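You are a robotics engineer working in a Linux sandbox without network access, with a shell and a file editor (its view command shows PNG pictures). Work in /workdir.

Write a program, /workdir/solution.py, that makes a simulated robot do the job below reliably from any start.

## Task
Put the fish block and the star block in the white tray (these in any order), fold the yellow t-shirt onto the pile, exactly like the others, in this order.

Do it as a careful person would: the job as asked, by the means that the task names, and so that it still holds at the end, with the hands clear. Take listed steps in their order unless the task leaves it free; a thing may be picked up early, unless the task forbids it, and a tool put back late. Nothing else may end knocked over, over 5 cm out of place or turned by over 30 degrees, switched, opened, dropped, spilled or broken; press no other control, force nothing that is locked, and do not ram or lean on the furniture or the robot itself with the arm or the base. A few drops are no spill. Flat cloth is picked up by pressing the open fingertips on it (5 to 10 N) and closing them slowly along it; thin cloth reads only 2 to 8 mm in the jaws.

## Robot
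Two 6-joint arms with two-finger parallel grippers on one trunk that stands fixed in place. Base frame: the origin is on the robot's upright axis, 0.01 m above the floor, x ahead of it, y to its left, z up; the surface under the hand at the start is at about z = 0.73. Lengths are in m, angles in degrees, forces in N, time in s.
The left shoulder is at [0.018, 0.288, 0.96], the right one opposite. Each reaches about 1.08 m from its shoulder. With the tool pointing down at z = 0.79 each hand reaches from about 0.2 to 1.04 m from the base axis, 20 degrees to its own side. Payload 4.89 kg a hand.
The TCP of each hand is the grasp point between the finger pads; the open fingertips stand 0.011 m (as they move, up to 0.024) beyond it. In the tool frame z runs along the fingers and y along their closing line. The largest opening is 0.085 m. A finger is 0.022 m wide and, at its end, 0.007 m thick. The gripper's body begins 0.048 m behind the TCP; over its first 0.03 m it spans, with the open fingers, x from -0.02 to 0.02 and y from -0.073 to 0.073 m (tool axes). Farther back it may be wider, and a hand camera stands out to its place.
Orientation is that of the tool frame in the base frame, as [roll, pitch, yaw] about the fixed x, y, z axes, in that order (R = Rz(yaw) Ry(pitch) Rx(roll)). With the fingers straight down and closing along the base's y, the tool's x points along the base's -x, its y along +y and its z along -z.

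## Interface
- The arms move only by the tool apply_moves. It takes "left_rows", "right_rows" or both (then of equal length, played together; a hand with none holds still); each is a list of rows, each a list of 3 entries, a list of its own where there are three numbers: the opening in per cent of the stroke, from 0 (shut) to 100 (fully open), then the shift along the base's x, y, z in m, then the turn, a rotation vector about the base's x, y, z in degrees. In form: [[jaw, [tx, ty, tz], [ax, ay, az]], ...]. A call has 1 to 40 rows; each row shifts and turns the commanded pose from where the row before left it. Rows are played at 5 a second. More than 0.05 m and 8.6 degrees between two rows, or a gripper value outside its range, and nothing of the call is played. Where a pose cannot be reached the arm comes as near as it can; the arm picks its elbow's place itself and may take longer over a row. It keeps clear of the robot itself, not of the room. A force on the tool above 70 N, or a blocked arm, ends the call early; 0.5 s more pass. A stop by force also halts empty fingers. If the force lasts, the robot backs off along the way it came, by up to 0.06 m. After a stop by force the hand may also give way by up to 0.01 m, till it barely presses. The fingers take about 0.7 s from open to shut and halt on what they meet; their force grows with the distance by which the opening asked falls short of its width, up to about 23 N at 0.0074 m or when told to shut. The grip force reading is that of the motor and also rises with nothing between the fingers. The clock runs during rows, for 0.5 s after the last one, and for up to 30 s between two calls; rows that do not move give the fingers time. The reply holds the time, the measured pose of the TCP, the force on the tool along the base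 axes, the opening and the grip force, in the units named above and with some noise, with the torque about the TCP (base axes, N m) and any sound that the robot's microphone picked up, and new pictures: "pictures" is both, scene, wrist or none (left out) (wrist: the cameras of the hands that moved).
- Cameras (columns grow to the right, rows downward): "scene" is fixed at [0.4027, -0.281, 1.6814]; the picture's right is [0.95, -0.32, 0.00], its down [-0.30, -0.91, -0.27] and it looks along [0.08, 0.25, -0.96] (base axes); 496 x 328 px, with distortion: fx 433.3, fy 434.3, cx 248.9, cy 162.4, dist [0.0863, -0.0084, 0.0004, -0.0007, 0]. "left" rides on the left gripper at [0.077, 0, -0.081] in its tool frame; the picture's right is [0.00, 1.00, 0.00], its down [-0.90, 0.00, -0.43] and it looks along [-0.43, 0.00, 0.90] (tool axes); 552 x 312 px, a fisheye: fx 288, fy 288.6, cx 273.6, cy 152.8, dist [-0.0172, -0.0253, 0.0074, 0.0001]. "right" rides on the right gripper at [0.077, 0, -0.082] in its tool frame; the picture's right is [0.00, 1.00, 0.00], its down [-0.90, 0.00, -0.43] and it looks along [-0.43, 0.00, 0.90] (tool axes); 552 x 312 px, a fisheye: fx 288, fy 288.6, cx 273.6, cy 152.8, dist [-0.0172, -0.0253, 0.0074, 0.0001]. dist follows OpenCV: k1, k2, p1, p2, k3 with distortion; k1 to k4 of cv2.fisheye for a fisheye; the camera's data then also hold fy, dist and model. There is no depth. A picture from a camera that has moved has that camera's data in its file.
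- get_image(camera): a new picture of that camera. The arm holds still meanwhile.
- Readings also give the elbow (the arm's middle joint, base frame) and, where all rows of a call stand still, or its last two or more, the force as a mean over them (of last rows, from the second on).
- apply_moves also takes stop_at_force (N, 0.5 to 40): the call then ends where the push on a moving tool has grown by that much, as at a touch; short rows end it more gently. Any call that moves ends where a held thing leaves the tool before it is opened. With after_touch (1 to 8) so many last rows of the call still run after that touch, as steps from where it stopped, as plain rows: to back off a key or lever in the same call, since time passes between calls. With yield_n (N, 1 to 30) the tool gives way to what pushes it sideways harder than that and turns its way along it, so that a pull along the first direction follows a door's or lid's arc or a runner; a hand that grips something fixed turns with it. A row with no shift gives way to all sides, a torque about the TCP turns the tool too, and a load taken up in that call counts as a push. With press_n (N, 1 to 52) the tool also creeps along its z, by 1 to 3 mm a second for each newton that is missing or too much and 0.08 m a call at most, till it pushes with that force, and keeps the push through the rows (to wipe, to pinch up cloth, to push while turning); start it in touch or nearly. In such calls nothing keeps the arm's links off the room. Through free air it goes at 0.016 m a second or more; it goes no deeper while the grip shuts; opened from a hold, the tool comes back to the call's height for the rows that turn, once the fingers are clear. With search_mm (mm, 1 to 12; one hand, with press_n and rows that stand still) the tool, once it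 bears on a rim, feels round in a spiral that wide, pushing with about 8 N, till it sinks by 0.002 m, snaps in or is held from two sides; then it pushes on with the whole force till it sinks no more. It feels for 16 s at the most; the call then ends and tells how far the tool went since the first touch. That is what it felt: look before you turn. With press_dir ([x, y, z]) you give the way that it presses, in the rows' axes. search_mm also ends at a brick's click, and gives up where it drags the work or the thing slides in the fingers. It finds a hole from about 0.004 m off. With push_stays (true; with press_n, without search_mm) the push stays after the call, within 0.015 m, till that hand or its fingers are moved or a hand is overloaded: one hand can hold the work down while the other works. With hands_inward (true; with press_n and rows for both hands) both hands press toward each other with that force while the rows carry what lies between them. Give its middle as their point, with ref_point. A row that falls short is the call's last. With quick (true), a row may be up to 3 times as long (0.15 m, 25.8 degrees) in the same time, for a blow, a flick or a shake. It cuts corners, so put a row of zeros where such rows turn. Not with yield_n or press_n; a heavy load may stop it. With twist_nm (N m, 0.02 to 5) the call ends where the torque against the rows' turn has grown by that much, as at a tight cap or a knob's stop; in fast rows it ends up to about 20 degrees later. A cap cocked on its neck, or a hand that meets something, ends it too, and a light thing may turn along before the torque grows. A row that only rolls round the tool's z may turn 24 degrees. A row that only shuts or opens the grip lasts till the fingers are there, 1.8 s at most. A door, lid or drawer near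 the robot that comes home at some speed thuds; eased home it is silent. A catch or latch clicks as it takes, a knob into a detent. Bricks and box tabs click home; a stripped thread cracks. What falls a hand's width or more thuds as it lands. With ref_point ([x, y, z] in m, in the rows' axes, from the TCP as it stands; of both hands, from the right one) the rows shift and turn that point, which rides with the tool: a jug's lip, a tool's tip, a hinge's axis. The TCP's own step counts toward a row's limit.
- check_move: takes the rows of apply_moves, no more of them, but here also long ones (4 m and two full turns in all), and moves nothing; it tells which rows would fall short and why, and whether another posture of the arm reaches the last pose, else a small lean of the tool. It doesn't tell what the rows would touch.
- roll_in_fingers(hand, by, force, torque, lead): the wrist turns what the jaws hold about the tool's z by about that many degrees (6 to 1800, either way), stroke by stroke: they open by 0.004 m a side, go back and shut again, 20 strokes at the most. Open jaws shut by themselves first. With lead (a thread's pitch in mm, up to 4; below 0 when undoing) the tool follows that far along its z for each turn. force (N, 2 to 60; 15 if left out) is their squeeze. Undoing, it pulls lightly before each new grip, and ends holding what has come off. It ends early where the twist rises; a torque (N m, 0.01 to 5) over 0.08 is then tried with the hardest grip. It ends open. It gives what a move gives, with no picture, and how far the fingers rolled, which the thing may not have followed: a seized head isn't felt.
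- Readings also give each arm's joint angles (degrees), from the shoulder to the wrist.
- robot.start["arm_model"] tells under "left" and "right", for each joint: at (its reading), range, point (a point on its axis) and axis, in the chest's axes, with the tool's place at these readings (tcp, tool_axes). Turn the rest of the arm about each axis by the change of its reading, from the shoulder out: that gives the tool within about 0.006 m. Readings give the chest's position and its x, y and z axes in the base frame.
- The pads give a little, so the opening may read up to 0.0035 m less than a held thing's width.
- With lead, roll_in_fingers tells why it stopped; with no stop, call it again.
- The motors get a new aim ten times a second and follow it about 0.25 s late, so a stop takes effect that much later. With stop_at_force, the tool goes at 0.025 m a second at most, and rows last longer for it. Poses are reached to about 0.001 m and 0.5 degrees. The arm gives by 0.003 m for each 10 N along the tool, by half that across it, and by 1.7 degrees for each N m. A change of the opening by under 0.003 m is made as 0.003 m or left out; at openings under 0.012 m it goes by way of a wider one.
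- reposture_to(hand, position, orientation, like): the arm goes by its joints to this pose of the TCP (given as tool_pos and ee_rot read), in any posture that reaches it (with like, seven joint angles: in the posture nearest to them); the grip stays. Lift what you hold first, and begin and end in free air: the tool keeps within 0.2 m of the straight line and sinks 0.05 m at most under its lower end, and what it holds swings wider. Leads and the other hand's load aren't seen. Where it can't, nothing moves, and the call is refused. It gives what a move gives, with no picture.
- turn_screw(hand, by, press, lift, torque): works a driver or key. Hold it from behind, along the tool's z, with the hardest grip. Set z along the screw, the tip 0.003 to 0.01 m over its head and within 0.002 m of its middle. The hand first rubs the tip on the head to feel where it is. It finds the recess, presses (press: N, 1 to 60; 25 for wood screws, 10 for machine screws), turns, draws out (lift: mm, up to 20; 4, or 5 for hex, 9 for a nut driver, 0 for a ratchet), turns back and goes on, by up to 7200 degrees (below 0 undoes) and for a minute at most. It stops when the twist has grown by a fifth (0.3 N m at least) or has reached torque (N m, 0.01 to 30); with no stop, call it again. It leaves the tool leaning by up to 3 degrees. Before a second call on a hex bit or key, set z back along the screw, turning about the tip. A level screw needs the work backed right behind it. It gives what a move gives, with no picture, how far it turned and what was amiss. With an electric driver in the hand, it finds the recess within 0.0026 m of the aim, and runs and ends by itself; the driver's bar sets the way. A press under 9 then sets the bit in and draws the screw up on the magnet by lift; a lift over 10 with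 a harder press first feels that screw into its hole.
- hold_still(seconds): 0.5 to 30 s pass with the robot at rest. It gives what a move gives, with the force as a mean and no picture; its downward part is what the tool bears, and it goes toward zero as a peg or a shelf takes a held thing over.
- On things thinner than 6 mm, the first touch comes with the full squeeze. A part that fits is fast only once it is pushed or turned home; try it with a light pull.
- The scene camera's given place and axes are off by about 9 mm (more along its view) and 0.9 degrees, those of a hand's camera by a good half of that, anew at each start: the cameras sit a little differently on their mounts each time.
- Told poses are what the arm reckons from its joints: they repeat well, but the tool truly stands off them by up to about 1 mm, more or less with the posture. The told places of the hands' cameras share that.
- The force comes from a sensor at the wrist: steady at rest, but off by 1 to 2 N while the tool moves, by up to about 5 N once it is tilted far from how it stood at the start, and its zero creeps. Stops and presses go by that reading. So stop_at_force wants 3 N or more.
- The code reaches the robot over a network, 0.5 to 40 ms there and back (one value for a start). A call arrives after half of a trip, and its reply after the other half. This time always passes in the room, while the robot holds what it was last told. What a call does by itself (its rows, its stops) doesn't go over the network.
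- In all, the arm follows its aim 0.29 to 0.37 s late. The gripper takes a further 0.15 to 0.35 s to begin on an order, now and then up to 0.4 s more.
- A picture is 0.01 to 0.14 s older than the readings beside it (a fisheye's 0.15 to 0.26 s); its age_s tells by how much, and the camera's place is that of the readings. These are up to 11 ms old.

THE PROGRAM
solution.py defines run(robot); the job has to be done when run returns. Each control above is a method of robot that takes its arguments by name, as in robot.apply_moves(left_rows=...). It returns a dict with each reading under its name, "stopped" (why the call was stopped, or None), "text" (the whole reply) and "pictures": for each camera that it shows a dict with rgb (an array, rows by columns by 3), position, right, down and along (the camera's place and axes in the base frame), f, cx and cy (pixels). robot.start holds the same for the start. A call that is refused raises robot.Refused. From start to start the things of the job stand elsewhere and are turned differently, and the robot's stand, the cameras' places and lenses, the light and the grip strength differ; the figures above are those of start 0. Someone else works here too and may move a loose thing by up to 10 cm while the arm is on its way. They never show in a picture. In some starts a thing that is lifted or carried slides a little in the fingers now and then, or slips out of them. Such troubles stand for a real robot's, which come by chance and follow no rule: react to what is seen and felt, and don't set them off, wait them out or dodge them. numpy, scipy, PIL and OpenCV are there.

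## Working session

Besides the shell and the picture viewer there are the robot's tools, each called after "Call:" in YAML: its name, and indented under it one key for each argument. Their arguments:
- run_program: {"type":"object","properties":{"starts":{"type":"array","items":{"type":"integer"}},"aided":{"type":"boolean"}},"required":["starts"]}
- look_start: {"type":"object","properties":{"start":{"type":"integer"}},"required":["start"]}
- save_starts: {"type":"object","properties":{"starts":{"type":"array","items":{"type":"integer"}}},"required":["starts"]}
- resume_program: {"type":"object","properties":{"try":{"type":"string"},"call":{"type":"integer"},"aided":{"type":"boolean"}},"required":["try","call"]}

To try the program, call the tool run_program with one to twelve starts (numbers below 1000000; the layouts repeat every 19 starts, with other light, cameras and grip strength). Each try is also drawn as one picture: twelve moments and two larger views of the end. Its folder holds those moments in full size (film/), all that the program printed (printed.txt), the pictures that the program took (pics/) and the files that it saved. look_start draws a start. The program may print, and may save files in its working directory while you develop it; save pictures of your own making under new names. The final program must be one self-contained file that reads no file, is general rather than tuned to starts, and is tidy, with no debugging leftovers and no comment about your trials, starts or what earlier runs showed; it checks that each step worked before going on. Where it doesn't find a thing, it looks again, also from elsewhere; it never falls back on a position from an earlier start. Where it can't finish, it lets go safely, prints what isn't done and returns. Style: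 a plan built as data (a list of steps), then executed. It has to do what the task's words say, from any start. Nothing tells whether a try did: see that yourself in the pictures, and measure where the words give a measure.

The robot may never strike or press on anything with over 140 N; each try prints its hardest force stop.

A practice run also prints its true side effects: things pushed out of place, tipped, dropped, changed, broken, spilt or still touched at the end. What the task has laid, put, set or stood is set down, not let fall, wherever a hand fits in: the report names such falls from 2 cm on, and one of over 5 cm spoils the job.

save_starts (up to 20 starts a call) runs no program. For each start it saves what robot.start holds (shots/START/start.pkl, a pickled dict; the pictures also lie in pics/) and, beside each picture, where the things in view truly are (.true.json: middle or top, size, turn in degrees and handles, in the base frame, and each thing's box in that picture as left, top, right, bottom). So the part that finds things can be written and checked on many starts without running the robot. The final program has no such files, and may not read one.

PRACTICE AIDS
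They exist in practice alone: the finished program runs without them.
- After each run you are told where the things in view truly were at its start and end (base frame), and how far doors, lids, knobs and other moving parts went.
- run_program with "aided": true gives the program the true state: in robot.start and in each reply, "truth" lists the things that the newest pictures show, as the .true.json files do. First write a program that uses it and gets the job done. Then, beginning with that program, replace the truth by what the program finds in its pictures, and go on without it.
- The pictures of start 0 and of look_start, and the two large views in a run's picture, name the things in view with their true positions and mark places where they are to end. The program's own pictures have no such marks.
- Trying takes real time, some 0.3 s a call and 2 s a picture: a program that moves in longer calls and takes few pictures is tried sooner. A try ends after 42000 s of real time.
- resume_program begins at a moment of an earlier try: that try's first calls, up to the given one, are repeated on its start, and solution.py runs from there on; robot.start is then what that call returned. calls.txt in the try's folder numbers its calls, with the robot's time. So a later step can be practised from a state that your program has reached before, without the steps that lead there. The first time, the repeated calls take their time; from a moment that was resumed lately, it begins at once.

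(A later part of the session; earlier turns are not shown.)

```bash
cd /workdir; cat src/e0.py; cat src/e1.py; cat src/e2.py; cat cam.py; cat mo.py ov.py fake.py
```

```text
import sys; sys.path.insert(0,'/workdir')
from cam import project
def camera_pose(hand,eye,at,yaw,jaw=100):
    z=unit(np.asarray(at)-eye); x=-np.r_[heading(yaw),0]; x=unit(x-z*(x@z))
    R=np.column_stack([x,np.cross(z,x),z])@Rotation.from_euler('y',25.5,degrees=True).as_matrix()
    return pose_of_tool(hand,eye-R@[.077,0,-.081],R,jaw)
class X:
    def __init__(s,robot):
        s.r=Spy(robot); s.a=Arms(s.r); s.T=s.r.T; s.z=s.T['fish block']['foot_top_z'][0]
    def plan(s,tracks,closing=None,hands=None):
        c,t=assign_hands(tracks,s.z,closing,hands); log('plan',round(c,1),{h:(v[0].round(2).tolist(),v[-1].round(2).tolist()) for h,v in t.items()}); return t
    def pinch(s,t,jaw=45,f=7,height=.07,gap=.004):
        a=s.a; g={h:altered(v[0],gap,jaw) for h,v in t.items()}
        a.move(a.route_to(g,s.z+height)+[{**g,'speed':.15}],.5,90)
        a.move([{**a.here(t),'rows':2},{h:altered(a.now[h],0,0)+np.r_[tool_frame(a.now[h])[0]-tool_frame(altered(a.now[h],0,0))[0]+[.0002,0,0],0,0,0,0] for h in t},{}],press_n=f)
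    def stroke(s,t,v=.2,w=60,jaw=35,up=.05,back=None):
        a=s.a; a.move(stations(t)[1:],v,w)
        end=a.here(t,up,jaw)
        if back is not None:
            for h in t: end[h][XY]+=back
        a.move([a.here(t,.001,jaw),{'rows':2},end])
    def do(s,tracks,closing=None,hands=None,gap=.004,pj=45,**k):
        t=s.plan(tracks,closing,hands); s.pinch(t,gap=gap,jaw=pj); s.stroke(t,**k)
    def top(s,c,name,H=.45,h='left',z=0):
        a=s.a; yaw=bearing(c-ARM_AXIS[h][XY]); q=camera_pose(h,np.r_[c-.05*heading(yaw),s.z+H],np.r_[c+.0*heading(yaw),s.z],yaw)
        a.move(a.route_to({h:q},s.z+.08)+[{OTHER[h]:a.rest_pose(OTHER[h],s.z+.15)}] if not a.is_clear([{h:q,OTHER[h]:a.rest_pose(OTHER[h],s.z+.15)}]) else [{h:q,OTHER[h]:a.rest_pose(OTHER[h],s.z+.15)},{}],.6,110)
        pic=s.r.get_image(camera=h)['pictures'][h]; pickle.dump((pic,dict(s.T)),open(name+'.pkl','wb'))
        t=s.T['yellow t-shirt']; log(name,t.get('own_corners'),t.get('neck'),'open',t.get('lies_open'),'top',round(t.get('top_z')-s.z,3)); return pic
    def own(s):
        t=s.T['yellow t-shirt']; return np.array(t['own_corners']+[t['neck']])[:,:2]
    def drag(s,p,q,closing,turn=0,hands=None):
        a=s.a; t=s.plan([[pose(p+(q-p)*k,s.z+.005,yaw=turn*k) for k in np.linspace(0,1,5)]],[closing],hands); (h,v),=t.items()
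        g={h:altered(v[0],0,25)}
        a.move(a.route_to(g,s.z+.13)+[{**g,'speed':.15}],.5,90); a.move([{h:v[0]},{'rows':3}]); s.stroke(t,v=.12,w=30,jaw=25,up=.07); return h
    def blocks(s):
        a=s.a; h='left'; tr=s.T['white tray']; F=Frame(np.array(tr['top'][:2]),tr['yaw']+180)
        for n,g in(('fish block',F.at([.043,-.03])),('star block',F.at([-.043,.035])))*3:
            t=s.T[n]; p=np.array(t['centre'][:2]); y=wrap(t['yaw'],90); y2=wrap(F.angle,90)
            if length(p-g)<.03: continue
            if n[0]=='s': y-=90;y2-=90
            a.move([{h:pose(p,s.z+.1,yaw=y,jaw=75)},{h:pose(p,s.z+.008,yaw=y,jaw=75)},{h:pose(p,s.z+.004,yaw=y,jaw=40)},{'rows':3}])
            a.move([a.here([h],.022),{h:pose(g,s.z+.026,yaw=y2,jaw=40)},{h:pose(g,s.z+.009,yaw=y2,jaw=40)},{},{h:pose(g,s.z+.012,yaw=y2,jaw=64)},{'rows':3},{h:pose(g,s.z+.1,yaw=y2,jaw=64)},{h:pose(g+[-.05,.1],s.z+.25,jaw=75)}],pictures='wrist')
        return F
    def sil(s,pic,F,res=.002):
        A,L=np.meshgrid(np.arange(-.06,.43,res),np.arange(-.27,.27,res),indexing='ij'); P=F.at(np.stack([A,L],-1))
        u,v,ok=project(pic,np.dstack([P,np.full(A.shape,s.z+.004)])); im=cv2.remap(pic['rgb'],u.astype('f4'),v.astype('f4'),cv2.INTER_LINEAR).astype('f4')
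        im=cv2.GaussianBlur(im,(0,0),.8); r=im[...,2]/(im[...,1]+1); r0=np.median(r[(abs(L)<.05)&(abs(A-.15)<.08)])
        m=ndimage.binary_opening(ok&(r<r0*1.4)&(im[...,1]>60),iterations=2); lab,_=ndimage.label(m); m=lab==np.bincount(lab[m]).argmax()
        return np.c_[A[m],L[m]]
import sys; sys.path.insert(0,'/workdir')
from cam import project
def camera_pose(hand,eye,at,yaw,jaw=100):
    z=unit(np.asarray(at)-eye); x=-np.r_[heading(yaw),0]; x=unit(x-z*(x@z))
    R=np.column_stack([x,np.cross(z,x),z])@Rotation.from_euler('y',25.5,degrees=True).as_matrix()
    return pose_of_tool(hand,eye-R@[.077,0,-.081],R,jaw)
class X:
    def __init__(s,robot):
        s.r=Spy(robot); s.a=Arms(s.r); s.T=s.r.T; s.z=s.T['fish block']['foot_top_z'][0]
    def plan(s,tracks,closing=None,hands=None):
        c,t=assign_hands(tracks,s.z,closing,hands); log('plan',round(c,1),{h:(v[0].round(2).tolist(),v[-1].round(2).tolist()) for h,v in t.items()}); return t
    def pinch(s,t,jaw=45,f=7,height=.07,gap=.004):
        a=s.a; g={h:altered(v[0],gap,jaw) for h,v in t.items()}
        a.move(a.route_to(g,s.z+height)+[{**g,'speed':.15}],.5,90)
        a.move([{**a.here(t),'rows':2},{h:altered(a.now[h],0,0)+np.r_[tool_frame(a.now[h])[0]-tool_frame(altered(a.now[h],0,0))[0]+[.0002,0,0],0,0,0,0] for h in t},{}],press_n=f)
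    def stroke(s,t,v=.2,w=60,jaw=35,up=.05,back=None):
        a=s.a; a.move(stations(t)[1:],v,w)
        end=a.here(t,up,jaw)
        if back is not None:
            for h in t: end[h][XY]+=back
        a.move([a.here(t,.001,jaw),{'rows':2},end])
    def do(s,tracks,closing=None,hands=None,gap=.004,pj=45,**k):
        t=s.plan(tracks,closing,hands); s.pinch(t,gap=gap,jaw=pj); s.stroke(t,**k)
    def top(s,c,name,H=.45,h='left',z=0):
        a=s.a; yaw=bearing(c-ARM_AXIS[h][XY]); q=camera_pose(h,np.r_[c-.05*heading(yaw),s.z+H],np.r_[c+.0*heading(yaw),s.z],yaw)
        a.move(a.route_to({h:q},s.z+.08)+[{OTHER[h]:a.rest_pose(OTHER[h],s.z+.15)}] if not a.is_clear([{h:q,OTHER[h]:a.rest_pose(OTHER[h],s.z+.15)}]) else [{h:q,OTHER[h]:a.rest_pose(OTHER[h],s.z+.15)},{}],.6,110)
        pic=s.r.get_image(camera=h)['pictures'][h]; pickle.dump((pic,dict(s.T)),open(name+'.pkl','wb'))
        t=s.T['yellow t-shirt']; log(name,t.get('own_corners'),t.get('neck'),'open',t.get('lies_open'),'top',round(t.get('top_z')-s.z,3)); return pic
    def own(s):
        t=s.T['yellow t-shirt']; return np.array(t['own_corners']+[t['neck']])[:,:2]
    def drag(s,p,q,closing,turn=0,hands=None):
        a=s.a; t=s.plan([[pose(p+(q-p)*k,s.z+.005,yaw=turn*k) for k in np.linspace(0,1,5)]],[closing],hands); (h,v),=t.items()
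        g={h:altered(v[0],0,25)}
        a.move(a.route_to(g,s.z+.13)+[{**g,'speed':.15}],.5,90); a.move([{h:v[0]},{'rows':3}]); s.stroke(t,v=.12,w=30,jaw=25,up=.07); return h
    def blocks(s):
        a=s.a; h='left'; tr=s.T['white tray']; F=Frame(np.array(tr['top'][:2]),tr['yaw']+180)
        for n,g in(('fish block',F.at([.043,-.03])),('star block',F.at([-.043,.035])))*3:
            t=s.T[n]; p=np.array(t['centre'][:2]); y=wrap(t['yaw'],90); y2=wrap(F.angle,90)
            if length(p-g)<.03: continue
            if n[0]=='s': y-=90;y2-=90
            a.move([{h:pose(p,s.z+.1,yaw=y,jaw=75)},{h:pose(p,s.z+.008,yaw=y,jaw=75)},{h:pose(p,s.z+.004,yaw=y,jaw=40)},{'rows':3}])
            a.move([a.here([h],.022),{h:pose(g,s.z+.026,yaw=y2,jaw=40)},{h:pose(g,s.z+.009,yaw=y2,jaw=40)},{},{h:pose(g,s.z+.012,yaw=y2,jaw=64)},{'rows':3},{h:pose(g,s.z+.1,yaw=y2,jaw=64)},{h:pose(g+[-.05,.1],s.z+.25,jaw=75)}],pictures='wrist')
        return F
    def sil(s,pic,F,res=.002):
        A,L=np.meshgrid(np.arange(-.06,.43,res),np.arange(-.27,.27,res),indexing='ij'); P=F.at(np.stack([A,L],-1))
        u,v,ok=project(pic,np.dstack([P,np.full(A.shape,s.z+.004)])); im=cv2.remap(pic['rgb'],u.astype('f4'),v.astype('f4'),cv2.INTER_LINEAR).astype('f4')
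        im=cv2.GaussianBlur(im,(0,0),.8); r=im[...,2]/(im[...,1]+1); r0=np.median(r[(abs(L)<.05)&(abs(A-.15)<.08)])
        m=ndimage.binary_opening(ok&(r<r0*1.4)&(im[...,1]>60),iterations=2); lab,_=ndimage.label(m); m=lab==np.bincount(lab[m]).argmax()
        return np.c_[A[m],L[m]]
def run(robot):
    x=X(robot); a=x.a; z=x.z; K=START//19; log('K',K,z)
    F=x.blocks(); rim=F.at([.03,.073]); x.drag(rim,rim+[0,.45],F.angle+90,hands=['left'])
    S=Frame(np.array([.41,.0]),0.)
    def pair(F,W,pts): return [[pose(F.at([u,s*W/2]),z+h) for u,h in pts] for s in(1,-1)]
    oc=x.own(); A=oc[3]+[.005,-.003]; B=oc[2]+[.006,.002]
    t={'left':[pose(A,z,15*heading(-150),-90)],'right':[pose(B,z,15*heading(45),0)]}
    x.pinch(t,height=.15)
    L1=pair(S,.425,[(.32,.36),(.32,.29),(.18,.11),(.04,.01)])
    t={'left':[t['left'][0],pose(A+.02,z+.25,15*heading(-150),-90),pose([.58,.05],1.14,yaw=-30)]+[q+[0,0,0,0,0,-30,0] for q in L1[0]],
       'right':[t['right'][0],pose(B-.02,z+.25,15*heading(45),0),pose([.48,-.3],1.14,yaw=50)]+[q+[0,0,0,0,0,50,0] for q in L1[1]]}
    x.stroke(t,v=.22,w=42); x.top(S.at([.18,0]),'s1')
    oc=x.own(); L2=pair(S,.26,[(.15,.2),(-.02,.39),(.01,.33),(.17,.12),(.34,.012)])
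    x.do([[pose(oc[0]+[-.012,-.012],z)]+L2[0],[pose(oc[1]+[-.012,.012],z)]+L2[1]],[0,0] if K%2 else [90,90])
    def shirt(name):
        pic=x.top(S.at([.18,0]),name); return pic
    pic=shirt('s2'); oc=x.own(); H=(oc[0]+oc[1])/2; F=Frame(oc[4],bearing(H-oc[4])); Ln=length(H-oc[4])
    P=x.sil(pic,F); low=P[(P[:,0]>Ln-.12)&(P[:,0]<Ln-.03)]; off=np.array([np.percentile(P[abs(P[:,1])<.13,0],99.5)-Ln+.002,low[:,1].mean()]); P-=off; log('off',off,'L',Ln,'w',np.ptp(low[:,1]))
    # roll0, roll1, closing along(0)/across(90), inset, hem distance, overshoot
    V=[(0,0,0,.008,.015,0),(0,0,90,.008,.015,0),(35,35,0,.008,.015,0),(55,34,0,.004,.015,0),(0,45,90,.004,.015,0),(35,35,0,.008,.015,.015),
       (0,0,0,.008,.015,.015),(35,35,0,.008,.045,0),(0,0,90,0.,.03,0),(30,55,0,.008,.015,0),'tuck90','tuck0'][K%12]
    fl=.088
    for s in(-1,1):
        side=P[P[:,1]*s>0]*[1,s]; far=side[side[:,1]>side[:,1].max()-.008].mean(0); n=F.axes[1]*s
        if far[1]<.2: far=np.array([.095,side[abs(side[:,0]-.095)<.004,1].max()])
        hemw=side[abs(side[:,0]-Ln+.03)<.004,1].max(); log('sleeve',far,'hem',hemw)
        if isinstance(V,str):
            tr=[[pose(F.at([u,s*(fl+dy*r)]),z+h*r+(.006 if k else 0)) for k,(dy,h) in enumerate(((0,0),(-.3,.9),(-.8,1.1),(-.8,.9),(-.3,.45),(0,0)))] for u,r in((.05,.11),(Ln-.02,.065))]
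            x.do(tr,[int(V[4:])+F.angle]*2,v=.12)
        else:
            r0,r1,cl,ins,hd,ov=V; tr=[]
            for u,w in((far[0],far[1]-ins),(Ln-hd,hemw-ins)):
                r=w-fl; th=np.radians([0,30,60,90,120,150,180])
                tr.append([pose(F.at([u,s*(fl+r*np.cos(t)-ov*t/np.pi)]),z+(.007*t/np.pi)+.9*r*np.sin(t),n*(-r0+(r0+r1)*t/np.pi)) for t in th])
            x.do(tr,[cl+F.angle]*2,v=.12,back=-n*.03*np.sin(np.radians(r1)))
        pic=shirt('s3' if s<0 else 's4')
    P=x.sil(pic,F)-off
    def edges(u): q=P[abs(P[:,0]-u)<.01,1]; return q.max(),q.min()
    def half(u0,u1,roll):
        sg=np.sign(u1-u0); th=np.radians([0,30,60,90,120,150,180])
        return [[pose(F.at([(u0+u1)/2+(u0-u1)/2*np.cos(t),(e0+(e1-e0)*t/np.pi)-s*.02]),z+.012*t/np.pi+.75*abs(u0-u1)/2*np.sin(t),F.axes[0]*sg*roll*(1-2*t/np.pi)) for t in th] for s,e0,e1 in zip((1,-1),edges(np.clip(u0,.05,Ln-.03)),(fl,-fl))]
    var=K%3
    if var==0: x.do(half(Ln-.012,.012,25),[F.angle+90]*2,gap=.008)
    elif var==1: x.do(half(.022,Ln-.022,25),[F.angle+90]*2,gap=.008)
    else: x.do(half(.022,Ln-.022,0),[F.angle]*2,gap=.008)
    shirt('s5')
    if var==0: pts=[(.035,0),(.05,.08),(.13,.17),(.17,.2),(.17,.14),(.25,.09),(.33,.012)]
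    elif var==1: pts=[(Ln/2+.015,0),(Ln/2+.04,.1),(Ln/2+.12,.2),(Ln/2+.12,.16),(Ln/2+.04,.08),(Ln/2-.06,.01)]
    else: pts=[(Ln-.035,0),(Ln-.06,.1),(Ln-.15,.2),(Ln-.22,.2),(Ln-.22,.14),(Ln-.14,.07),(Ln-.05,.01)]
    x.do(pair(F,.14,pts),[F.angle+90*(K//3%2)]*2,gap=.012,v=.15)
    shirt('s6')
def run(robot):
    x=X.__new__(X); x.r=Spy(robot); x.a=a=Arms(x.r); x.T=x.r.T; x.z=z=.750
    h='left'; C=np.array([.475,-.003]); top=z+.044
    tr=[pose(Frame(np.array(c),-71+y).at([-.123,-.075]),z+.005,yaw=y) for c,y in(((1.014,.09),0),((.99,.18),35),((.95,.25),71),((.475,.23),71),(C,71))]
    t=x.plan([tr],[-71],[h]); v=t[h]; g={h:altered(v[0],0,22)}
    if FETCH:
        a.move(a.route_to(g,z+.13)+[{**g,'speed':.15}],.5,90); a.move([{h:v[0]},{'rows':3}]); x.stroke(t,v=.15,w=30,jaw=18,up=.07)
        x.top(C,'a')
    F=Frame(np.array([.6,0]),0); e,l0,l1=.018,-.086,.080
    tr=[[pose(F.at([e+IN,l]),z,[TI,0]),]+[pose(C+[.095-u,l-(l0+l1)/2],top+hh,[TO,0]) for u,hh in WAY] for l in(l1-SI,l0+SI)]
    t=x.plan(tr,[CL]*2); x.pinch(t,gap=.008,jaw=PJ)
    x.stroke(t,v=.1,back=np.array([-.02*TO/30,0]))
    x.top(C,'b',.4); log([(t['centre'],t['yaw']) for t in x.r.get_image(camera='left')['truth'] if t['name'][:4] in('fold','stoc')])
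    if BACK:
        g={h:altered(v[-1],0,18)}; a.move(a.route_to(g,z+.13)+[{**g,'speed':.15}],.5,90); a.move([{h:v[-1]},{'rows':3}]); x.stroke({h:v[::-1]},v=.12,w=30,jaw=18,up=.07)
        x.top(np.array([.9,.12]),'c',.35); log(x.T['stock tray'],x.T['folded yellow t-shirt'])
import numpy as np, cv2, pickle, json, glob
def project(pic,P):
    d=np.asarray(P,float)-np.asarray(pic['position'])
    x,y,z=d@np.asarray(pic['right']),d@np.asarray(pic['down']),d@np.asarray(pic['along'])
    k=pic['dist']
    if pic['model']=='fisheye':
        r=np.hypot(x,y)+1e-9; th=np.arctan2(r,z); t2=th*th
        s=th*(1+t2*(k[0]+t2*(k[1]+t2*(k[2]+t2*k[3]))))/r
        u,v=x*s,y*s; ok=th<1.15
    else:
        ok=z>0.05; z=np.where(ok,z,1); a,b=x/z,y/z; r2=a*a+b*b; ok=ok&(r2<1.5)
        g=1+r2*(k[0]+r2*(k[1]+r2*k[4]))
        u=a*g+2*k[2]*a*b+k[3]*(r2+2*a*a); v=b*g+k[2]*(r2+2*b*b)+2*k[3]*a*b
    u=u*pic['f']+pic['cx']; v=v*pic['fy']+pic['cy']
    h,w=pic['rgb'].shape[:2]
    return u,v,ok&(u>=0)&(v>=0)&(u<=w-1)&(v<=h-1)
def ortho(pic,z,x0,x1,y0,y1,res):
    xs=np.arange(x1,x0,-res); ys=np.arange(y1,y0,-res)
    X,Y=np.meshgrid(xs,ys,indexing='ij')
    u,v,ok=project(pic,np.stack([X,Y,np.full_like(X,z)],-1))
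    im=cv2.remap(pic['rgb'],u.astype('f4'),v.astype('f4'),cv2.INTER_CUBIC)
    im[~ok]=0
    return im,ok
def start(i): return pickle.load(open(f'/workdir/shots/{i}/start.pkl','rb'))
def truth(i):
    th={}
    for f in glob.glob(f'/workdir/shots/{i}/pics/*.true.json'):
        for t in json.load(open(f))['things']: th[t['name']]=t
    return th
def loadpic(p):
    d=json.load(open(p[:-4]+'.json')); d['rgb']=cv2.imread(p)[...,::-1].copy()
    for k in('position','right','down','along','dist'): d[k]=np.array(d[k])
    return d
def survey(i): return pickle.load(open(f'/workdir/runs/00{6 if i<10 else 7}_start{i}/survey.pkl','rb'))
import sys,cv2,numpy as np,glob
# mo.py cols scale files...
cols=int(sys.argv[1]); sc=float(sys.argv[2]); fs=sys.argv[3:]
ims=[cv2.resize(cv2.imread(f),None,fx=sc,fy=sc,interpolation=cv2.INTER_CUBIC if sc>1 else cv2.INTER_AREA) for f in fs]
H=max(i.shape[0] for i in ims);W=max(i.shape[1] for i in ims)
o=np.zeros((H*((len(ims)+cols-1)//cols),W*cols,3),np.uint8)
for k,(i,f) in enumerate(zip(ims,fs)):
    cv2.putText(i,f.split('/')[-1][:-4],(3,14),0,.45,(255,0,255),1)
    o[k//cols*H:k//cols*H+i.shape[0],k%cols*W:k%cols*W+i.shape[1]]=i
cv2.imwrite('/workdir/view/z.png',o)
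# ov.py cols halfsize res files(.pkl)  -> top-down views round the shirt
import sys; from cam import *
cols=int(sys.argv[1]); S=float(sys.argv[2]); res=float(sys.argv[3]); out=[]
for f in sys.argv[4:]:
    pic,T=pickle.load(open(f,'rb')); t=T['yellow t-shirt']; c=np.round(t['centre'],2); z=min(p[2] for p in t['corners'])
    im,_=ortho(pic,z,c[0]-S,c[0]+S,c[1]-S,c[1]+S,res); n=int(2*S/res)-1; im=np.ascontiguousarray(im[:n,:n])
    for k,p in enumerate(t.get('own_corners',[])+([t['neck']] if 'neck' in t else [])):
        cv2.circle(im,(int((c[1]+S-p[1])/res),int((c[0]+S-p[0])/res)),2,(255,0,255),-1)
    cv2.putText(im,f.split('start')[-1][:-4]+f" {c[0]},{c[1]} o{t.get('lies_open')}",(3,14),0,.45,(255,0,255),1); out.append(im)
while len(out)%cols: out.append(0*im)
cv2.imwrite('/workdir/view/z.png',np.vstack([np.hstack(out[k:k+cols]) for k in range(0,len(out),cols)])[...,::-1])
# dry run of solution.py against a kinematic stand-in
import sys,os,copy,pickle,numpy as np
from scipy.spatial.transform import Rotation as Rot
sys.path.insert(0,'/workdir'); import cam
os.makedirs('/tmp/dry_start%s'%sys.argv[1],exist_ok=True); os.chdir('/tmp/dry_start%s'%sys.argv[1]); open('log.txt','w')
import solution as S
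class Fake:
    class Refused(Exception): pass
    def __init__(s):
        s.start=cam.start(5); s.start['truth']=list(cam.truth(5).values()); s.s=dict(s.start); s.s['truth']=[]; s.s['text']='t: 0'; s.k=0
    def apply_moves(s,**k):
        for h in S.HANDS:
            p=np.array(s.s[h+'_tool_pos']); R=Rot.from_euler('xyz',s.s[h+'_ee_rot'],degrees=True); m=3 if k.get('quick') else 1
            for j,d,r in k.get(h+'_rows',[]):
                assert np.linalg.norm(d)<=.05*m and np.linalg.norm(r)<=8.6*m,(d,r)
                p=p+d; R=Rot.from_rotvec(r,degrees=True)*R; n=len(k[h+'_rows'])
            s.s[h+'_tool_pos']=p.tolist(); s.s[h+'_ee_rot']=R.as_euler('xyz',degrees=True).tolist()
        s.s['t']+=.5+n/5; return dict(s.s)
    def get_image(s,camera):
        s.k+=1; pic,T=pickle.load(open('/workdir/runs/011_start100/s%d.pkl'%min(s.k,2),'rb')); d=np.array([.07,-.335,0]); pic['position']=pic['position']+d
        t=T['yellow t-shirt']; t['own_corners']=(np.array(t['own_corners'])+d).tolist(); t['neck']=(t['neck']+d).tolist()
        return {'pictures':{camera:pic},'truth':[t]}
S.run(Fake())
```

Call:
run_program:
  starts: [21,22,23,24,25,26,27,28,29]
  aided: true

```text
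start 21: the program crashed; ended at 30 s after 30 calls; force stops 0; side effects: none; picture: runs/020_start21/film.png
truly, at the start (base frame, m): fish block middle [0.757, 0.219, 0.746], turned 148.0 degrees; white tray top [0.675, 0.117, 0.737], turned 146.0 degrees; star block middle [0.671, 0.276, 0.746], turned 137.0 degrees; yellow t-shirt middle [0.511, -0.034, 0.766], its own corners (two of the hem, then the upper outer ends) [[0.517, 0.068, 0.736], [0.48, -0.017, 0.734], [0.419, -0.072, 0.737], [0.612, -0.038, 0.734]], the middle of its top edge [0.514, -0.137, 0.743], 23% lying open; boat block middle [0.618, 0.113, 0.75], turned 146.0 degrees; print block tray middle [0.675, 0.117, 0.738], turned 146.0 degrees
truly, at the end (base frame, m): fish block middle [0.757, 0.219, 0.746], turned 148.0 degrees; white tray top [0.675, 0.117, 0.737], turned 146.0 degrees; star block middle [0.671, 0.276, 0.746], turned 137.0 degrees; yellow t-shirt middle [0.511, -0.034, 0.766], its own corners (two of the hem, then the upper outer ends) [[0.517, 0.068, 0.736], [0.48, -0.017, 0.734], [0.419, -0.072, 0.737], [0.612, -0.038, 0.734]], the middle of its top edge [0.514, -0.137, 0.743], 23% lying open; print block tray middle [0.675, 0.117, 0.738], turned 146.0 degrees; boat block middle [0.618, 0.113, 0.75], turned 146.0 degrees
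Traceback (most recent call last):
  File "solution.py", line 632, in run
    D['truth']=T; pickle.dump(D,open('D.pkl','wb')); Y.sort(key=lambda p:-length(p-T['yellow t-shirt']['centre'][:2]))
                                                     ^^^^^^
AttributeError: 'NoneType' object has no attribute 'sort'

start 22: the program ran to its end; ended at 33 s after 35 calls; force stops 0; side effects: none; picture: runs/020_start22/film.png
truly, at the start (base frame, m): fish block middle [0.528, -0.237, 0.746], turned 159.0 degrees; white tray top [0.453, -0.369, 0.737], turned 173.0 degrees; star block middle [0.44, -0.234, 0.746], turned 173.0 degrees; yellow t-shirt middle [0.382, -0.554, 0.766], its own corners (two of the hem, then the upper outer ends) [[0.371, -0.453, 0.736], [0.349, -0.542, 0.734], [0.297, -0.607, 0.737], [0.483, -0.541, 0.734]], the middle of its top edge [0.402, -0.655, 0.743], 23% lying open; boat block middle [0.405, -0.398, 0.75], turned 173.0 degrees; print block tray middle [0.453, -0.369, 0.738], turned 173.0 degrees
truly, at the end (base frame, m): fish block middle [0.528, -0.237, 0.746], turned 159.0 degrees; white tray top [0.453, -0.369, 0.737], turned 173.0 degrees; star block middle [0.44, -0.234, 0.746], turned 173.0 degrees; yellow t-shirt middle [0.382, -0.554, 0.766], its own corners (two of the hem, then the upper outer ends) [[0.371, -0.453, 0.736], [0.349, -0.542, 0.734], [0.297, -0.607, 0.737], [0.483, -0.541, 0.734]], the middle of its top edge [0.402, -0.655, 0.743], 23% lying open; folded yellow t-shirt middle [1.016, -0.36, 0.767], turned 164.0 degrees; folded yellow t-shirt middle [1.013, -0.356, 0.746], turned 163.0 degrees; stock tray middle [1.013, -0.36, 0.738], turned 163.0 degrees; print block tray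 middle [0.453, -0.369, 0.738], turned 173.0 degrees; boat block middle [0.405, -0.398, 0.75], turned 173.0 degrees

start 23: the program ran to its end; ended at 35 s after 35 calls; force stops 0; side effects: none; picture: runs/020_start23/film.png
truly, at the start (base frame, m): fish block middle [0.638, 0.094, 0.762], turned -116.0 degrees; white tray top [0.757, 0.036, 0.753], turned -120.0 degrees; star block middle [0.586, 0.017, 0.762], turned -107.0 degrees; yellow t-shirt middle [0.875, -0.159, 0.782], its own corners (two of the hem, then the upper outer ends) [[0.779, -0.125, 0.752], [0.85, -0.184, 0.75], [0.886, -0.258, 0.753], [0.907, -0.062, 0.75]], the middle of its top edge [0.975, -0.184, 0.759], 23% lying open; boat block middle [0.764, -0.02, 0.766], turned -120.0 degrees; print block tray middle [0.757, 0.036, 0.754], turned -120.0 degrees
truly, at the end (base frame, m): fish block middle [0.638, 0.094, 0.762], turned -116.0 degrees; white tray top [0.757, 0.036, 0.753], turned -120.0 degrees; star block middle [0.586, 0.017, 0.762], turned -107.0 degrees; yellow t-shirt middle [0.875, -0.159, 0.782], its own corners (two of the hem, then the upper outer ends) [[0.779, -0.125, 0.752], [0.85, -0.184, 0.75], [0.886, -0.258, 0.753], [0.907, -0.062, 0.75]], the middle of its top edge [0.975, -0.184, 0.759], 23% lying open; folded yellow t-shirt middle [1.046, 0.52, 0.783], turned -101.0 degrees; stock tray middle [1.046, 0.517, 0.754], turned -101.0 degrees; boat block middle [0.764, -0.02, 0.766], turned -120.0 degrees; print block tray middle [0.757, 0.036, 0.754], turned -120.0 degrees

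start 24: the program ran to its end; ended at 33 s after 35 calls; force stops 0; side effects: none; picture: runs/020_start24/film.png
truly, at the start (base frame, m): fish block middle [0.512, 0.181, 0.764], turned 179.0 degrees; white tray top [0.47, 0.035, 0.754], turned -179.0 degrees; star block middle [0.383, 0.163, 0.764], turned 156.0 degrees; yellow t-shirt middle [0.469, -0.171, 0.783], its own corners (two of the hem, then the upper outer ends) [[0.438, -0.074, 0.753], [0.434, -0.166, 0.751], [0.397, -0.24, 0.754], [0.565, -0.137, 0.751]], the middle of its top edge [0.51, -0.266, 0.76], 23% lying open; print block tray middle [0.47, 0.035, 0.755], turned -179.0 degrees; boat block middle [0.426, -0.001, 0.768], turned -179.0 degrees
truly, at the end (base frame, m): fish block middle [0.512, 0.181, 0.764], turned 179.0 degrees; white tray top [0.47, 0.035, 0.754], turned -179.0 degrees; star block middle [0.383, 0.163, 0.764], turned 156.0 degrees; yellow t-shirt middle [0.469, -0.171, 0.783], its own corners (two of the hem, then the upper outer ends) [[0.438, -0.074, 0.753], [0.434, -0.166, 0.751], [0.397, -0.24, 0.754], [0.565, -0.137, 0.751]], the middle of its top edge [0.51, -0.266, 0.76], 23% lying open; folded yellow t-shirt middle [1.016, 0.091, 0.784], turned -161.0 degrees; folded yellow t-shirt middle [1.016, 0.093, 0.764], turned -162.0 degrees; stock tray middle [1.014, 0.09, 0.755], turned -161.0 degrees; boat block middle [0.426, -0.001, 0.768], turned -179.0 degrees; print block tray middle [0.47, 0.035, 0.755], turned -179.0 degrees

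start 25: the program ran to its end; ended at 34 s after 35 calls; force stops 0; side effects: none; picture: runs/020_start25/film.png
truly, at the start (base frame, m): fish block middle [0.58, -0.216, 0.746], turned 171.0 degrees; white tray top [0.569, -0.343, 0.736], turned -174.0 degrees; star block middle [0.495, -0.207, 0.746], turned -165.0 degrees; yellow t-shirt middle [0.528, -0.561, 0.766], its own corners (two of the hem, then the upper outer ends) [[0.494, -0.465, 0.735], [0.493, -0.557, 0.733], [0.457, -0.632, 0.736], [0.623, -0.526, 0.733]], the middle of its top edge [0.57, -0.655, 0.743], 23% lying open; boat block middle [0.527, -0.383, 0.75], turned -174.0 degrees; print block tray middle [0.569, -0.343, 0.737], turned -174.0 degrees
truly, at the end (base frame, m): fish block middle [0.58, -0.216, 0.746], turned 171.0 degrees; white tray top [0.569, -0.343, 0.736], turned -174.0 degrees; star block middle [0.495, -0.207, 0.746], turned -165.0 degrees; yellow t-shirt middle [0.528, -0.561, 0.766], its own corners (two of the hem, then the upper outer ends) [[0.494, -0.465, 0.735], [0.493, -0.557, 0.733], [0.457, -0.632, 0.736], [0.623, -0.526, 0.733]], the middle of its top edge [0.57, -0.655, 0.743], 23% lying open; folded yellow t-shirt middle [1.094, -0.224, 0.766], turned -142.0 degrees; folded yellow t-shirt middle [1.085, -0.222, 0.746], turned -143.0 degrees; stock tray middle [1.092, -0.226, 0.737], turned -143.0 degrees; print block tray middle [0.569, -0.343, 0.737], turned -174.0 degrees; boat block middle [0.527, -0.383, 0.75], turned -174.0 degrees

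start 26: the program crashed; ended at 20 s after 20 calls; force stops 0; side effects: none; picture: runs/020_start26/film.png
truly, at the start (base frame, m): fish block middle [0.571, 0.464, 0.744], turned 169.0 degrees; white tray top [0.535, 0.338, 0.735], turned 178.0 degrees; star block middle [0.473, 0.5, 0.744], turned 151.0 degrees; yellow t-shirt middle [0.532, 0.138, 0.764], its own corners (two of the hem, then the upper outer ends) [[0.504, 0.236, 0.734], [0.497, 0.144, 0.732], [0.457, 0.072, 0.735], [0.629, 0.168, 0.732]], the middle of its top edge [0.568, 0.042, 0.741], 23% lying open; print block tray middle [0.535, 0.338, 0.736], turned 178.0 degrees; boat block middle [0.488, 0.305, 0.748], turned 178.0 degrees
truly, at the end (base frame, m): fish block middle [0.571, 0.464, 0.744], turned 169.0 degrees; white tray top [0.535, 0.338, 0.735], turned 178.0 degrees; star block middle [0.473, 0.5, 0.744], turned 151.0 degrees; yellow t-shirt middle [0.532, 0.138, 0.764], its own corners (two of the hem, then the upper outer ends) [[0.504, 0.236, 0.734], [0.497, 0.144, 0.732], [0.457, 0.072, 0.735], [0.629, 0.168, 0.732]], the middle of its top edge [0.568, 0.042, 0.741], 23% lying open; print block tray middle [0.535, 0.338, 0.736], turned 178.0 degrees; boat block middle [0.488, 0.305, 0.748], turned 178.0 degrees
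Traceback (most recent call last):
  File "solution.py", line 629, in run
    D['cal']={h:sum([look(c,H,(aim,),h,tw)[1] for H,aim,tw in((.4,-6,0),(.22,-10,75*INWARD[h]),(.33,-16,140*INWARD[h]),(.25,-10,-70*INWARD[h]))],[]) for h in HANDS}
                     ~~~~^^^^^^^^^^^^^^^^^
  File "solution.py", line 621, in look
    a.move(a.route_to({h:q},z+.15)+[{h:q},{}],.6,110); P.append(snap(h))
           ~~~~~~~~~~^^^^^^^^^^^^^
  File "solution.py", line 326, in route_to
    raise Trouble("the arms are in each other's way")
<run_path>.Trouble: the arms are in each other's way

start 27: the program ran to its end; ended at 33 s after 35 calls; force stops 0; side effects: none; picture: runs/020_start27/film.png
truly, at the start (base frame, m): fish block middle [0.613, 0.036, 0.746], turned -143.0 degrees; white tray top [0.646, -0.094, 0.736], turned -142.0 degrees; star block middle [0.548, -0.012, 0.746], turned -134.0 degrees; yellow t-shirt middle [0.74, -0.287, 0.766], its own corners (two of the hem, then the upper outer ends) [[0.651, -0.236, 0.735], [0.71, -0.307, 0.733], [0.732, -0.386, 0.736], [0.788, -0.198, 0.733]], the middle of its top edge [0.833, -0.33, 0.743], 23% lying open; boat block middle [0.632, -0.149, 0.75], turned -142.0 degrees; print block tray middle [0.646, -0.094, 0.737], turned -142.0 degrees
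truly, at the end (base frame, m): fish block middle [0.613, 0.036, 0.746], turned -143.0 degrees; white tray top [0.646, -0.094, 0.736], turned -142.0 degrees; star block middle [0.548, -0.012, 0.746], turned -134.0 degrees; yellow t-shirt middle [0.74, -0.287, 0.766], its own corners (two of the hem, then the upper outer ends) [[0.651, -0.236, 0.735], [0.71, -0.307, 0.733], [0.732, -0.386, 0.736], [0.788, -0.198, 0.733]], the middle of its top edge [0.833, -0.33, 0.743], 23% lying open; folded yellow t-shirt middle [1.005, 0.344, 0.766], turned -137.0 degrees; folded yellow t-shirt middle [1.003, 0.345, 0.746], turned -138.0 degrees; stock tray middle [1.003, 0.342, 0.737], turned -138.0 degrees; boat block middle [0.632, -0.149, 0.75], turned -142.0 degrees; print block tray middle [0.646, -0.094, 0.737], turned -142.0 degrees

start 28: the program crashed; ended at 16 s after 16 calls; force stops 0; side effects: none; picture: runs/020_start28/film.png
truly, at the start (base frame, m): fish block middle [0.667, 0.152, 0.746], turned -147.0 degrees; white tray top [0.775, 0.058, 0.736], turned -142.0 degrees; star block middle [0.601, 0.109, 0.746], turned -144.0 degrees; yellow t-shirt middle [0.863, -0.157, 0.766], its own corners (two of the hem, then the upper outer ends) [[0.773, -0.109, 0.735], [0.835, -0.178, 0.733], [0.858, -0.257, 0.736], [0.909, -0.067, 0.733]], the middle of its top edge [0.958, -0.198, 0.743], 23% lying open; boat block middle [0.761, 0.003, 0.75], turned -142.0 degrees; print block tray middle [0.775, 0.058, 0.737], turned -142.0 degrees
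truly, at the end (base frame, m): fish block middle [0.667, 0.152, 0.746], turned -147.0 degrees; white tray top [0.775, 0.058, 0.736], turned -142.0 degrees; star block middle [0.601, 0.109, 0.746], turned -144.0 degrees; yellow t-shirt middle [0.863, -0.157, 0.766], its own corners (two of the hem, then the upper outer ends) [[0.773, -0.109, 0.735], [0.835, -0.178, 0.733], [0.858, -0.257, 0.736], [0.909, -0.067, 0.733]], the middle of its top edge [0.958, -0.198, 0.743], 23% lying open; print block tray middle [0.775, 0.058, 0.737], turned -142.0 degrees; boat block middle [0.761, 0.003, 0.75], turned -142.0 degrees
Traceback (most recent call last):
  File "solution.py", line 629, in run
    D['cal']={h:sum([look(c,H,(aim,),h,tw)[1] for H,aim,tw in((.4,-6,0),(.22,-10,75*INWARD[h]),(.33,-16,140*INWARD[h]),(.25,-10,-70*INWARD[h]))],[]) for h in HANDS}
                     ~~~~^^^^^^^^^^^^^^^^^
  File "solution.py", line 621, in look
    a.move(a.route_to({h:q},z+.15)+[{h:q},{}],.6,110); P.append(snap(h))
           ~~~~~~~~~~^^^^^^^^^^^^^
  File "solution.py", line 326, in route_to
    raise Trouble("the arms are in each other's way")
<run_path>.Trouble: the arms are in each other's way

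start 29: the program crashed; ended at 30 s after 30 calls; force stops 0; side effects: none; picture: runs/020_start29/film.png
truly, at the start (base frame, m): fish block middle [0.738, 0.202, 0.752], turned -150.0 degrees; white tray top [0.742, 0.065, 0.742], turned -175.0 degrees; star block middle [0.643, 0.179, 0.752], turned -179.0 degrees; yellow t-shirt middle [0.652, -0.15, 0.772], its own corners (two of the hem, then the upper outer ends) [[0.624, -0.052, 0.742], [0.617, -0.144, 0.74], [0.577, -0.216, 0.742], [0.749, -0.12, 0.739]], the middle of its top edge [0.689, -0.246, 0.749], 23% lying open; boat block middle [0.7, 0.026, 0.756], turned -175.0 degrees; print block tray middle [0.742, 0.065, 0.744], turned -175.0 degrees
truly, at the end (base frame, m): fish block middle [0.738, 0.202, 0.752], turned -150.0 degrees; white tray top [0.742, 0.065, 0.742], turned -175.0 degrees; star block middle [0.643, 0.179, 0.752], turned -179.0 degrees; yellow t-shirt middle [0.652, -0.15, 0.772], its own corners (two of the hem, then the upper outer ends) [[0.624, -0.052, 0.742], [0.617, -0.144, 0.74], [0.577, -0.216, 0.742], [0.749, -0.12, 0.739]], the middle of its top edge [0.689, -0.246, 0.749], 23% lying open; print block tray middle [0.742, 0.065, 0.744], turned -175.0 degrees; boat block middle [0.7, 0.026, 0.756], turned -175.0 degrees
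Traceback (most recent call last):
  File "solution.py", line 632, in run
    D['truth']=T; pickle.dump(D,open('D.pkl','wb')); Y.sort(key=lambda p:-length(p-T['yellow t-shirt']['centre'][:2]))
                                                     ^^^^^^
AttributeError: 'NoneType' object has no attribute 'sort'
```

Call:
run_program:
  starts: [30,31,32,33,34,35,36,37]
  aided: true

```text
start 30: the program ran to its end; ended at 33 s after 35 calls; force stops 0; side effects: none; picture: runs/021_start30/film.png
truly, at the start (base frame, m): fish block middle [0.788, -0.106, 0.745], turned 131.0 degrees; white tray top [0.652, -0.163, 0.735], turned 126.0 degrees; star block middle [0.737, -0.024, 0.745], turned 113.0 degrees; yellow t-shirt middle [0.513, -0.298, 0.765], its own corners (two of the hem, then the upper outer ends) [[0.579, -0.22, 0.734], [0.498, -0.265, 0.732], [0.416, -0.272, 0.735], [0.591, -0.362, 0.732]], the middle of its top edge [0.453, -0.382, 0.742], 23% lying open; boat block middle [0.597, -0.147, 0.749], turned 126.0 degrees; print block tray middle [0.652, -0.163, 0.736], turned 126.0 degrees
truly, at the end (base frame, m): fish block middle [0.788, -0.106, 0.745], turned 131.0 degrees; white tray top [0.652, -0.163, 0.735], turned 126.0 degrees; star block middle [0.737, -0.024, 0.745], turned 113.0 degrees; yellow t-shirt middle [0.513, -0.298, 0.765], its own corners (two of the hem, then the upper outer ends) [[0.579, -0.22, 0.734], [0.498, -0.265, 0.732], [0.416, -0.272, 0.735], [0.591, -0.362, 0.732]], the middle of its top edge [0.453, -0.382, 0.742], 23% lying open; folded yellow t-shirt middle [0.975, -0.697, 0.765], turned 93.0 degrees; folded yellow t-shirt middle [0.983, -0.692, 0.745], turned 92.0 degrees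; stock tray middle [0.974, -0.694, 0.736], turned 92.0 degrees; boat block middle [0.597, -0.147, 0.749], turned 126.0 degrees; print block tray middle [0.652, -0.163, 0.736], turned 126.0 degrees

start 31: the program ran to its end; ended at 33 s after 35 calls; force stops 0; side effects: none; picture: runs/021_start31/film.png
truly, at the start (base frame, m): fish block middle [0.6, 0.067, 0.762], turned -141.0 degrees; white tray top [0.649, -0.052, 0.753], turned -138.0 degrees; star block middle [0.514, 0.017, 0.762], turned -158.0 degrees; yellow t-shirt middle [0.711, -0.271, 0.782], its own corners (two of the hem, then the upper outer ends) [[0.62, -0.225, 0.752], [0.683, -0.293, 0.75], [0.709, -0.37, 0.753], [0.754, -0.179, 0.749]], the middle of its top edge [0.807, -0.308, 0.759], 23% lying open; boat block middle [0.638, -0.108, 0.766], turned -138.0 degrees; print block tray middle [0.649, -0.052, 0.754], turned -138.0 degrees
truly, at the end (base frame, m): fish block middle [0.6, 0.067, 0.762], turned -141.0 degrees; white tray top [0.649, -0.052, 0.753], turned -138.0 degrees; star block middle [0.514, 0.017, 0.762], turned -158.0 degrees; yellow t-shirt middle [0.711, -0.271, 0.782], its own corners (two of the hem, then the upper outer ends) [[0.62, -0.225, 0.752], [0.683, -0.293, 0.75], [0.709, -0.37, 0.753], [0.754, -0.179, 0.749]], the middle of its top edge [0.807, -0.308, 0.759], 23% lying open; folded yellow t-shirt middle [1.067, 0.332, 0.783], turned -137.0 degrees; folded yellow t-shirt middle [1.065, 0.333, 0.762], turned -138.0 degrees; stock tray middle [1.065, 0.329, 0.754], turned -138.0 degrees; boat block middle [0.638, -0.108, 0.766], turned -138.0 degrees; print block tray middle [0.649, -0.052, 0.754], turned -138.0 degrees

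start 32: the program ran to its end; ended at 34 s after 35 calls; force stops 0; side effects: none; picture: runs/021_start32/film.png
truly, at the start (base frame, m): fish block middle [0.683, 0.067, 0.759], turned 159.0 degrees; white tray top [0.563, -0.002, 0.75], turned 134.0 degrees; star block middle [0.607, 0.141, 0.759], turned 145.0 degrees; yellow t-shirt middle [0.42, -0.143, 0.779], its own corners (two of the hem, then the upper outer ends) [[0.462, -0.05, 0.749], [0.397, -0.116, 0.747], [0.32, -0.145, 0.75], [0.513, -0.183, 0.747]], the middle of its top edge [0.386, -0.241, 0.756], 23% lying open; print block tray middle [0.563, -0.002, 0.751], turned 134.0 degrees; boat block middle [0.506, 0.006, 0.763], turned 134.0 degrees
truly, at the end (base frame, m): fish block middle [0.683, 0.067, 0.759], turned 159.0 degrees; white tray top [0.563, -0.002, 0.75], turned 134.0 degrees; star block middle [0.607, 0.141, 0.759], turned 145.0 degrees; yellow t-shirt middle [0.42, -0.143, 0.779], its own corners (two of the hem, then the upper outer ends) [[0.462, -0.05, 0.749], [0.397, -0.116, 0.747], [0.32, -0.145, 0.75], [0.513, -0.183, 0.747]], the middle of its top edge [0.386, -0.241, 0.756], 23% lying open; print block tray middle [0.563, -0.002, 0.751], turned 134.0 degrees; boat block middle [0.506, 0.006, 0.763], turned 134.0 degrees; folded yellow t-shirt middle [0.991, -0.426, 0.78], turned 123.0 degrees; folded yellow t-shirt middle [0.992, -0.42, 0.759], turned 122.0 degrees; stock tray middle [0.989, -0.424, 0.751], turned 122.0 degrees

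start 33: the program ran to its end; ended at 34 s after 35 calls; force stops 0; side effects: none; picture: runs/021_start33/film.png
truly, at the start (base frame, m): fish block middle [0.768, -0.018, 0.744], turned 139.0 degrees; white tray top [0.653, -0.089, 0.734], turned 130.0 degrees; star block middle [0.729, 0.045, 0.744], turned 136.0 degrees; yellow t-shirt middle [0.492, -0.224, 0.764], its own corners (two of the hem, then the upper outer ends) [[0.546, -0.138, 0.733], [0.473, -0.194, 0.731], [0.393, -0.213, 0.734], [0.579, -0.276, 0.731]], the middle of its top edge [0.445, -0.316, 0.741], 23% lying open; boat block middle [0.597, -0.077, 0.748], turned 130.0 degrees; print block tray middle [0.653, -0.089, 0.736], turned 130.0 degrees
truly, at the end (base frame, m): fish block middle [0.768, -0.018, 0.744], turned 139.0 degrees; white tray top [0.653, -0.089, 0.734], turned 130.0 degrees; star block middle [0.729, 0.045, 0.744], turned 136.0 degrees; yellow t-shirt middle [0.492, -0.224, 0.764], its own corners (two of the hem, then the upper outer ends) [[0.546, -0.138, 0.733], [0.473, -0.194, 0.731], [0.393, -0.213, 0.734], [0.579, -0.276, 0.731]], the middle of its top edge [0.445, -0.316, 0.741], 23% lying open; print block tray middle [0.653, -0.089, 0.736], turned 130.0 degrees; boat block middle [0.597, -0.077, 0.748], turned 130.0 degrees; folded yellow t-shirt middle [1.015, -0.517, 0.765], turned 119.0 degrees; folded yellow t-shirt middle [1.016, -0.513, 0.744], turned 117.0 degrees; stock tray middle [1.013, -0.515, 0.736], turned 118.0 degrees

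start 34: the program ran to its end; ended at 33 s after 35 calls; force stops 0; side effects: none; picture: runs/021_start34/film.png
truly, at the start (base frame, m): fish block middle [0.735, 0.254, 0.752], turned 135.0 degrees; white tray top [0.621, 0.18, 0.742], turned 142.0 degrees; star block middle [0.66, 0.325, 0.752], turned 140.0 degrees; yellow t-shirt middle [0.449, 0.047, 0.771], its own corners (two of the hem, then the upper outer ends) [[0.497, 0.136, 0.741], [0.428, 0.075, 0.739], [0.349, 0.051, 0.742], [0.539, 0.0, 0.739]], the middle of its top edge [0.408, -0.048, 0.748], 23% lying open; boat block middle [0.564, 0.181, 0.756], turned 142.0 degrees; print block tray middle [0.621, 0.18, 0.743], turned 142.0 degrees
truly, at the end (base frame, m): fish block middle [0.735, 0.254, 0.752], turned 135.0 degrees; white tray top [0.621, 0.18, 0.742], turned 142.0 degrees; star block middle [0.66, 0.325, 0.752], turned 140.0 degrees; yellow t-shirt middle [0.449, 0.047, 0.771], its own corners (two of the hem, then the upper outer ends) [[0.497, 0.136, 0.741], [0.428, 0.075, 0.739], [0.349, 0.051, 0.742], [0.539, 0.0, 0.739]], the middle of its top edge [0.408, -0.048, 0.748], 23% lying open; print block tray middle [0.621, 0.18, 0.743], turned 142.0 degrees; boat block middle [0.564, 0.181, 0.756], turned 142.0 degrees; folded yellow t-shirt middle [1.113, -0.217, 0.772], turned 155.0 degrees; folded yellow t-shirt middle [1.114, -0.216, 0.751], turned 154.0 degrees; stock tray middle [1.11, -0.217, 0.743], turned 154.0 degrees

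start 35: the program ran to its end; ended at 33 s after 35 calls; force stops 0; side effects: none; picture: runs/021_start35/film.png
truly, at the start (base frame, m): fish block middle [0.701, -0.001, 0.756], turned 117.0 degrees; white tray top [0.586, -0.071, 0.747], turned 132.0 degrees; star block middle [0.649, 0.058, 0.756], turned 140.0 degrees; yellow t-shirt middle [0.452, -0.237, 0.776], its own corners (two of the hem, then the upper outer ends) [[0.5, -0.148, 0.746], [0.431, -0.209, 0.744], [0.352, -0.232, 0.747], [0.542, -0.284, 0.744]], the middle of its top edge [0.411, -0.332, 0.753], 23% lying open; boat block middle [0.53, -0.061, 0.76], turned 132.0 degrees; print block tray middle [0.586, -0.071, 0.748], turned 132.0 degrees
truly, at the end (base frame, m): fish block middle [0.701, -0.001, 0.756], turned 117.0 degrees; white tray top [0.586, -0.071, 0.747], turned 132.0 degrees; star block middle [0.649, 0.058, 0.756], turned 140.0 degrees; yellow t-shirt middle [0.452, -0.237, 0.776], its own corners (two of the hem, then the upper outer ends) [[0.5, -0.148, 0.746], [0.431, -0.209, 0.744], [0.352, -0.232, 0.747], [0.542, -0.284, 0.744]], the middle of its top edge [0.411, -0.332, 0.753], 23% lying open; print block tray middle [0.586, -0.071, 0.748], turned 132.0 degrees; boat block middle [0.53, -0.061, 0.76], turned 132.0 degrees; folded yellow t-shirt middle [1.014, -0.528, 0.777], turned 134.0 degrees; folded yellow t-shirt middle [1.013, -0.524, 0.756], turned 133.0 degrees; stock tray middle [1.012, -0.526, 0.748], turned 133.0 degrees

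start 36: the program ran to its end; ended at 34 s after 35 calls; force stops 0; side effects: none; picture: runs/021_start36/film.png
truly, at the start (base frame, m): fish block middle [0.677, 0.146, 0.751], turned -145.0 degrees; white tray top [0.73, 0.015, 0.741], turned -136.0 degrees; star block middle [0.582, 0.076, 0.751], turned -149.0 degrees; yellow t-shirt middle [0.85, -0.146, 0.771], its own corners (two of the hem, then the upper outer ends) [[0.767, -0.087, 0.74], [0.82, -0.164, 0.738], [0.834, -0.244, 0.741], [0.907, -0.062, 0.738]], the middle of its top edge [0.94, -0.198, 0.748], 23% lying open; print block tray middle [0.73, 0.015, 0.742], turned -136.0 degrees; boat block middle [0.722, -0.042, 0.755], turned -136.0 degrees
truly, at the end (base frame, m): fish block middle [0.677, 0.146, 0.751], turned -145.0 degrees; white tray top [0.73, 0.015, 0.741], turned -136.0 degrees; star block middle [0.582, 0.076, 0.751], turned -149.0 degrees; yellow t-shirt middle [0.85, -0.146, 0.771], its own corners (two of the hem, then the upper outer ends) [[0.767, -0.087, 0.74], [0.82, -0.164, 0.738], [0.834, -0.244, 0.741], [0.907, -0.062, 0.738]], the middle of its top edge [0.94, -0.198, 0.748], 23% lying open; folded yellow t-shirt middle [1.104, 0.412, 0.771], turned -161.0 degrees; folded yellow t-shirt middle [1.098, 0.416, 0.751], turned -162.0 degrees; stock tray middle [1.102, 0.411, 0.742], turned -161.0 degrees; boat block middle [0.722, -0.042, 0.755], turned -136.0 degrees; print block tray middle [0.73, 0.015, 0.742], turned -136.0 degrees

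start 37: the program ran to its end; ended at 33 s after 35 calls; force stops 0; side effects: none; picture: runs/021_start37/film.png
truly, at the start (base frame, m): fish block middle [0.699, -0.028, 0.762], turned 143.0 degrees; white tray top [0.571, -0.066, 0.752], turned 133.0 degrees; star block middle [0.634, 0.042, 0.762], turned 135.0 degrees; yellow t-shirt middle [0.448, -0.243, 0.782], its own corners (two of the hem, then the upper outer ends) [[0.495, -0.152, 0.751], [0.426, -0.214, 0.749], [0.348, -0.239, 0.752], [0.538, -0.288, 0.749]], the middle of its top edge [0.408, -0.338, 0.759], 23% lying open; boat block middle [0.515, -0.058, 0.766], turned 133.0 degrees; print block tray middle [0.571, -0.066, 0.753], turned 133.0 degrees
truly, at the end (base frame, m): fish block middle [0.699, -0.028, 0.762], turned 143.0 degrees; white tray top [0.571, -0.066, 0.752], turned 133.0 degrees; star block middle [0.634, 0.042, 0.762], turned 135.0 degrees; yellow t-shirt middle [0.448, -0.243, 0.782], its own corners (two of the hem, then the upper outer ends) [[0.495, -0.152, 0.751], [0.426, -0.214, 0.749], [0.348, -0.239, 0.752], [0.538, -0.288, 0.749]], the middle of its top edge [0.408, -0.338, 0.759], 23% lying open; print block tray middle [0.571, -0.066, 0.753], turned 133.0 degrees; folded yellow t-shirt middle [0.971, -0.551, 0.782], turned 155.0 degrees; boat block middle [0.515, -0.058, 0.766], turned 133.0 degrees; folded yellow t-shirt middle [0.972, -0.549, 0.762], turned 154.0 degrees; stock tray middle [0.968, -0.55, 0.753], turned 155.0 degrees
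```

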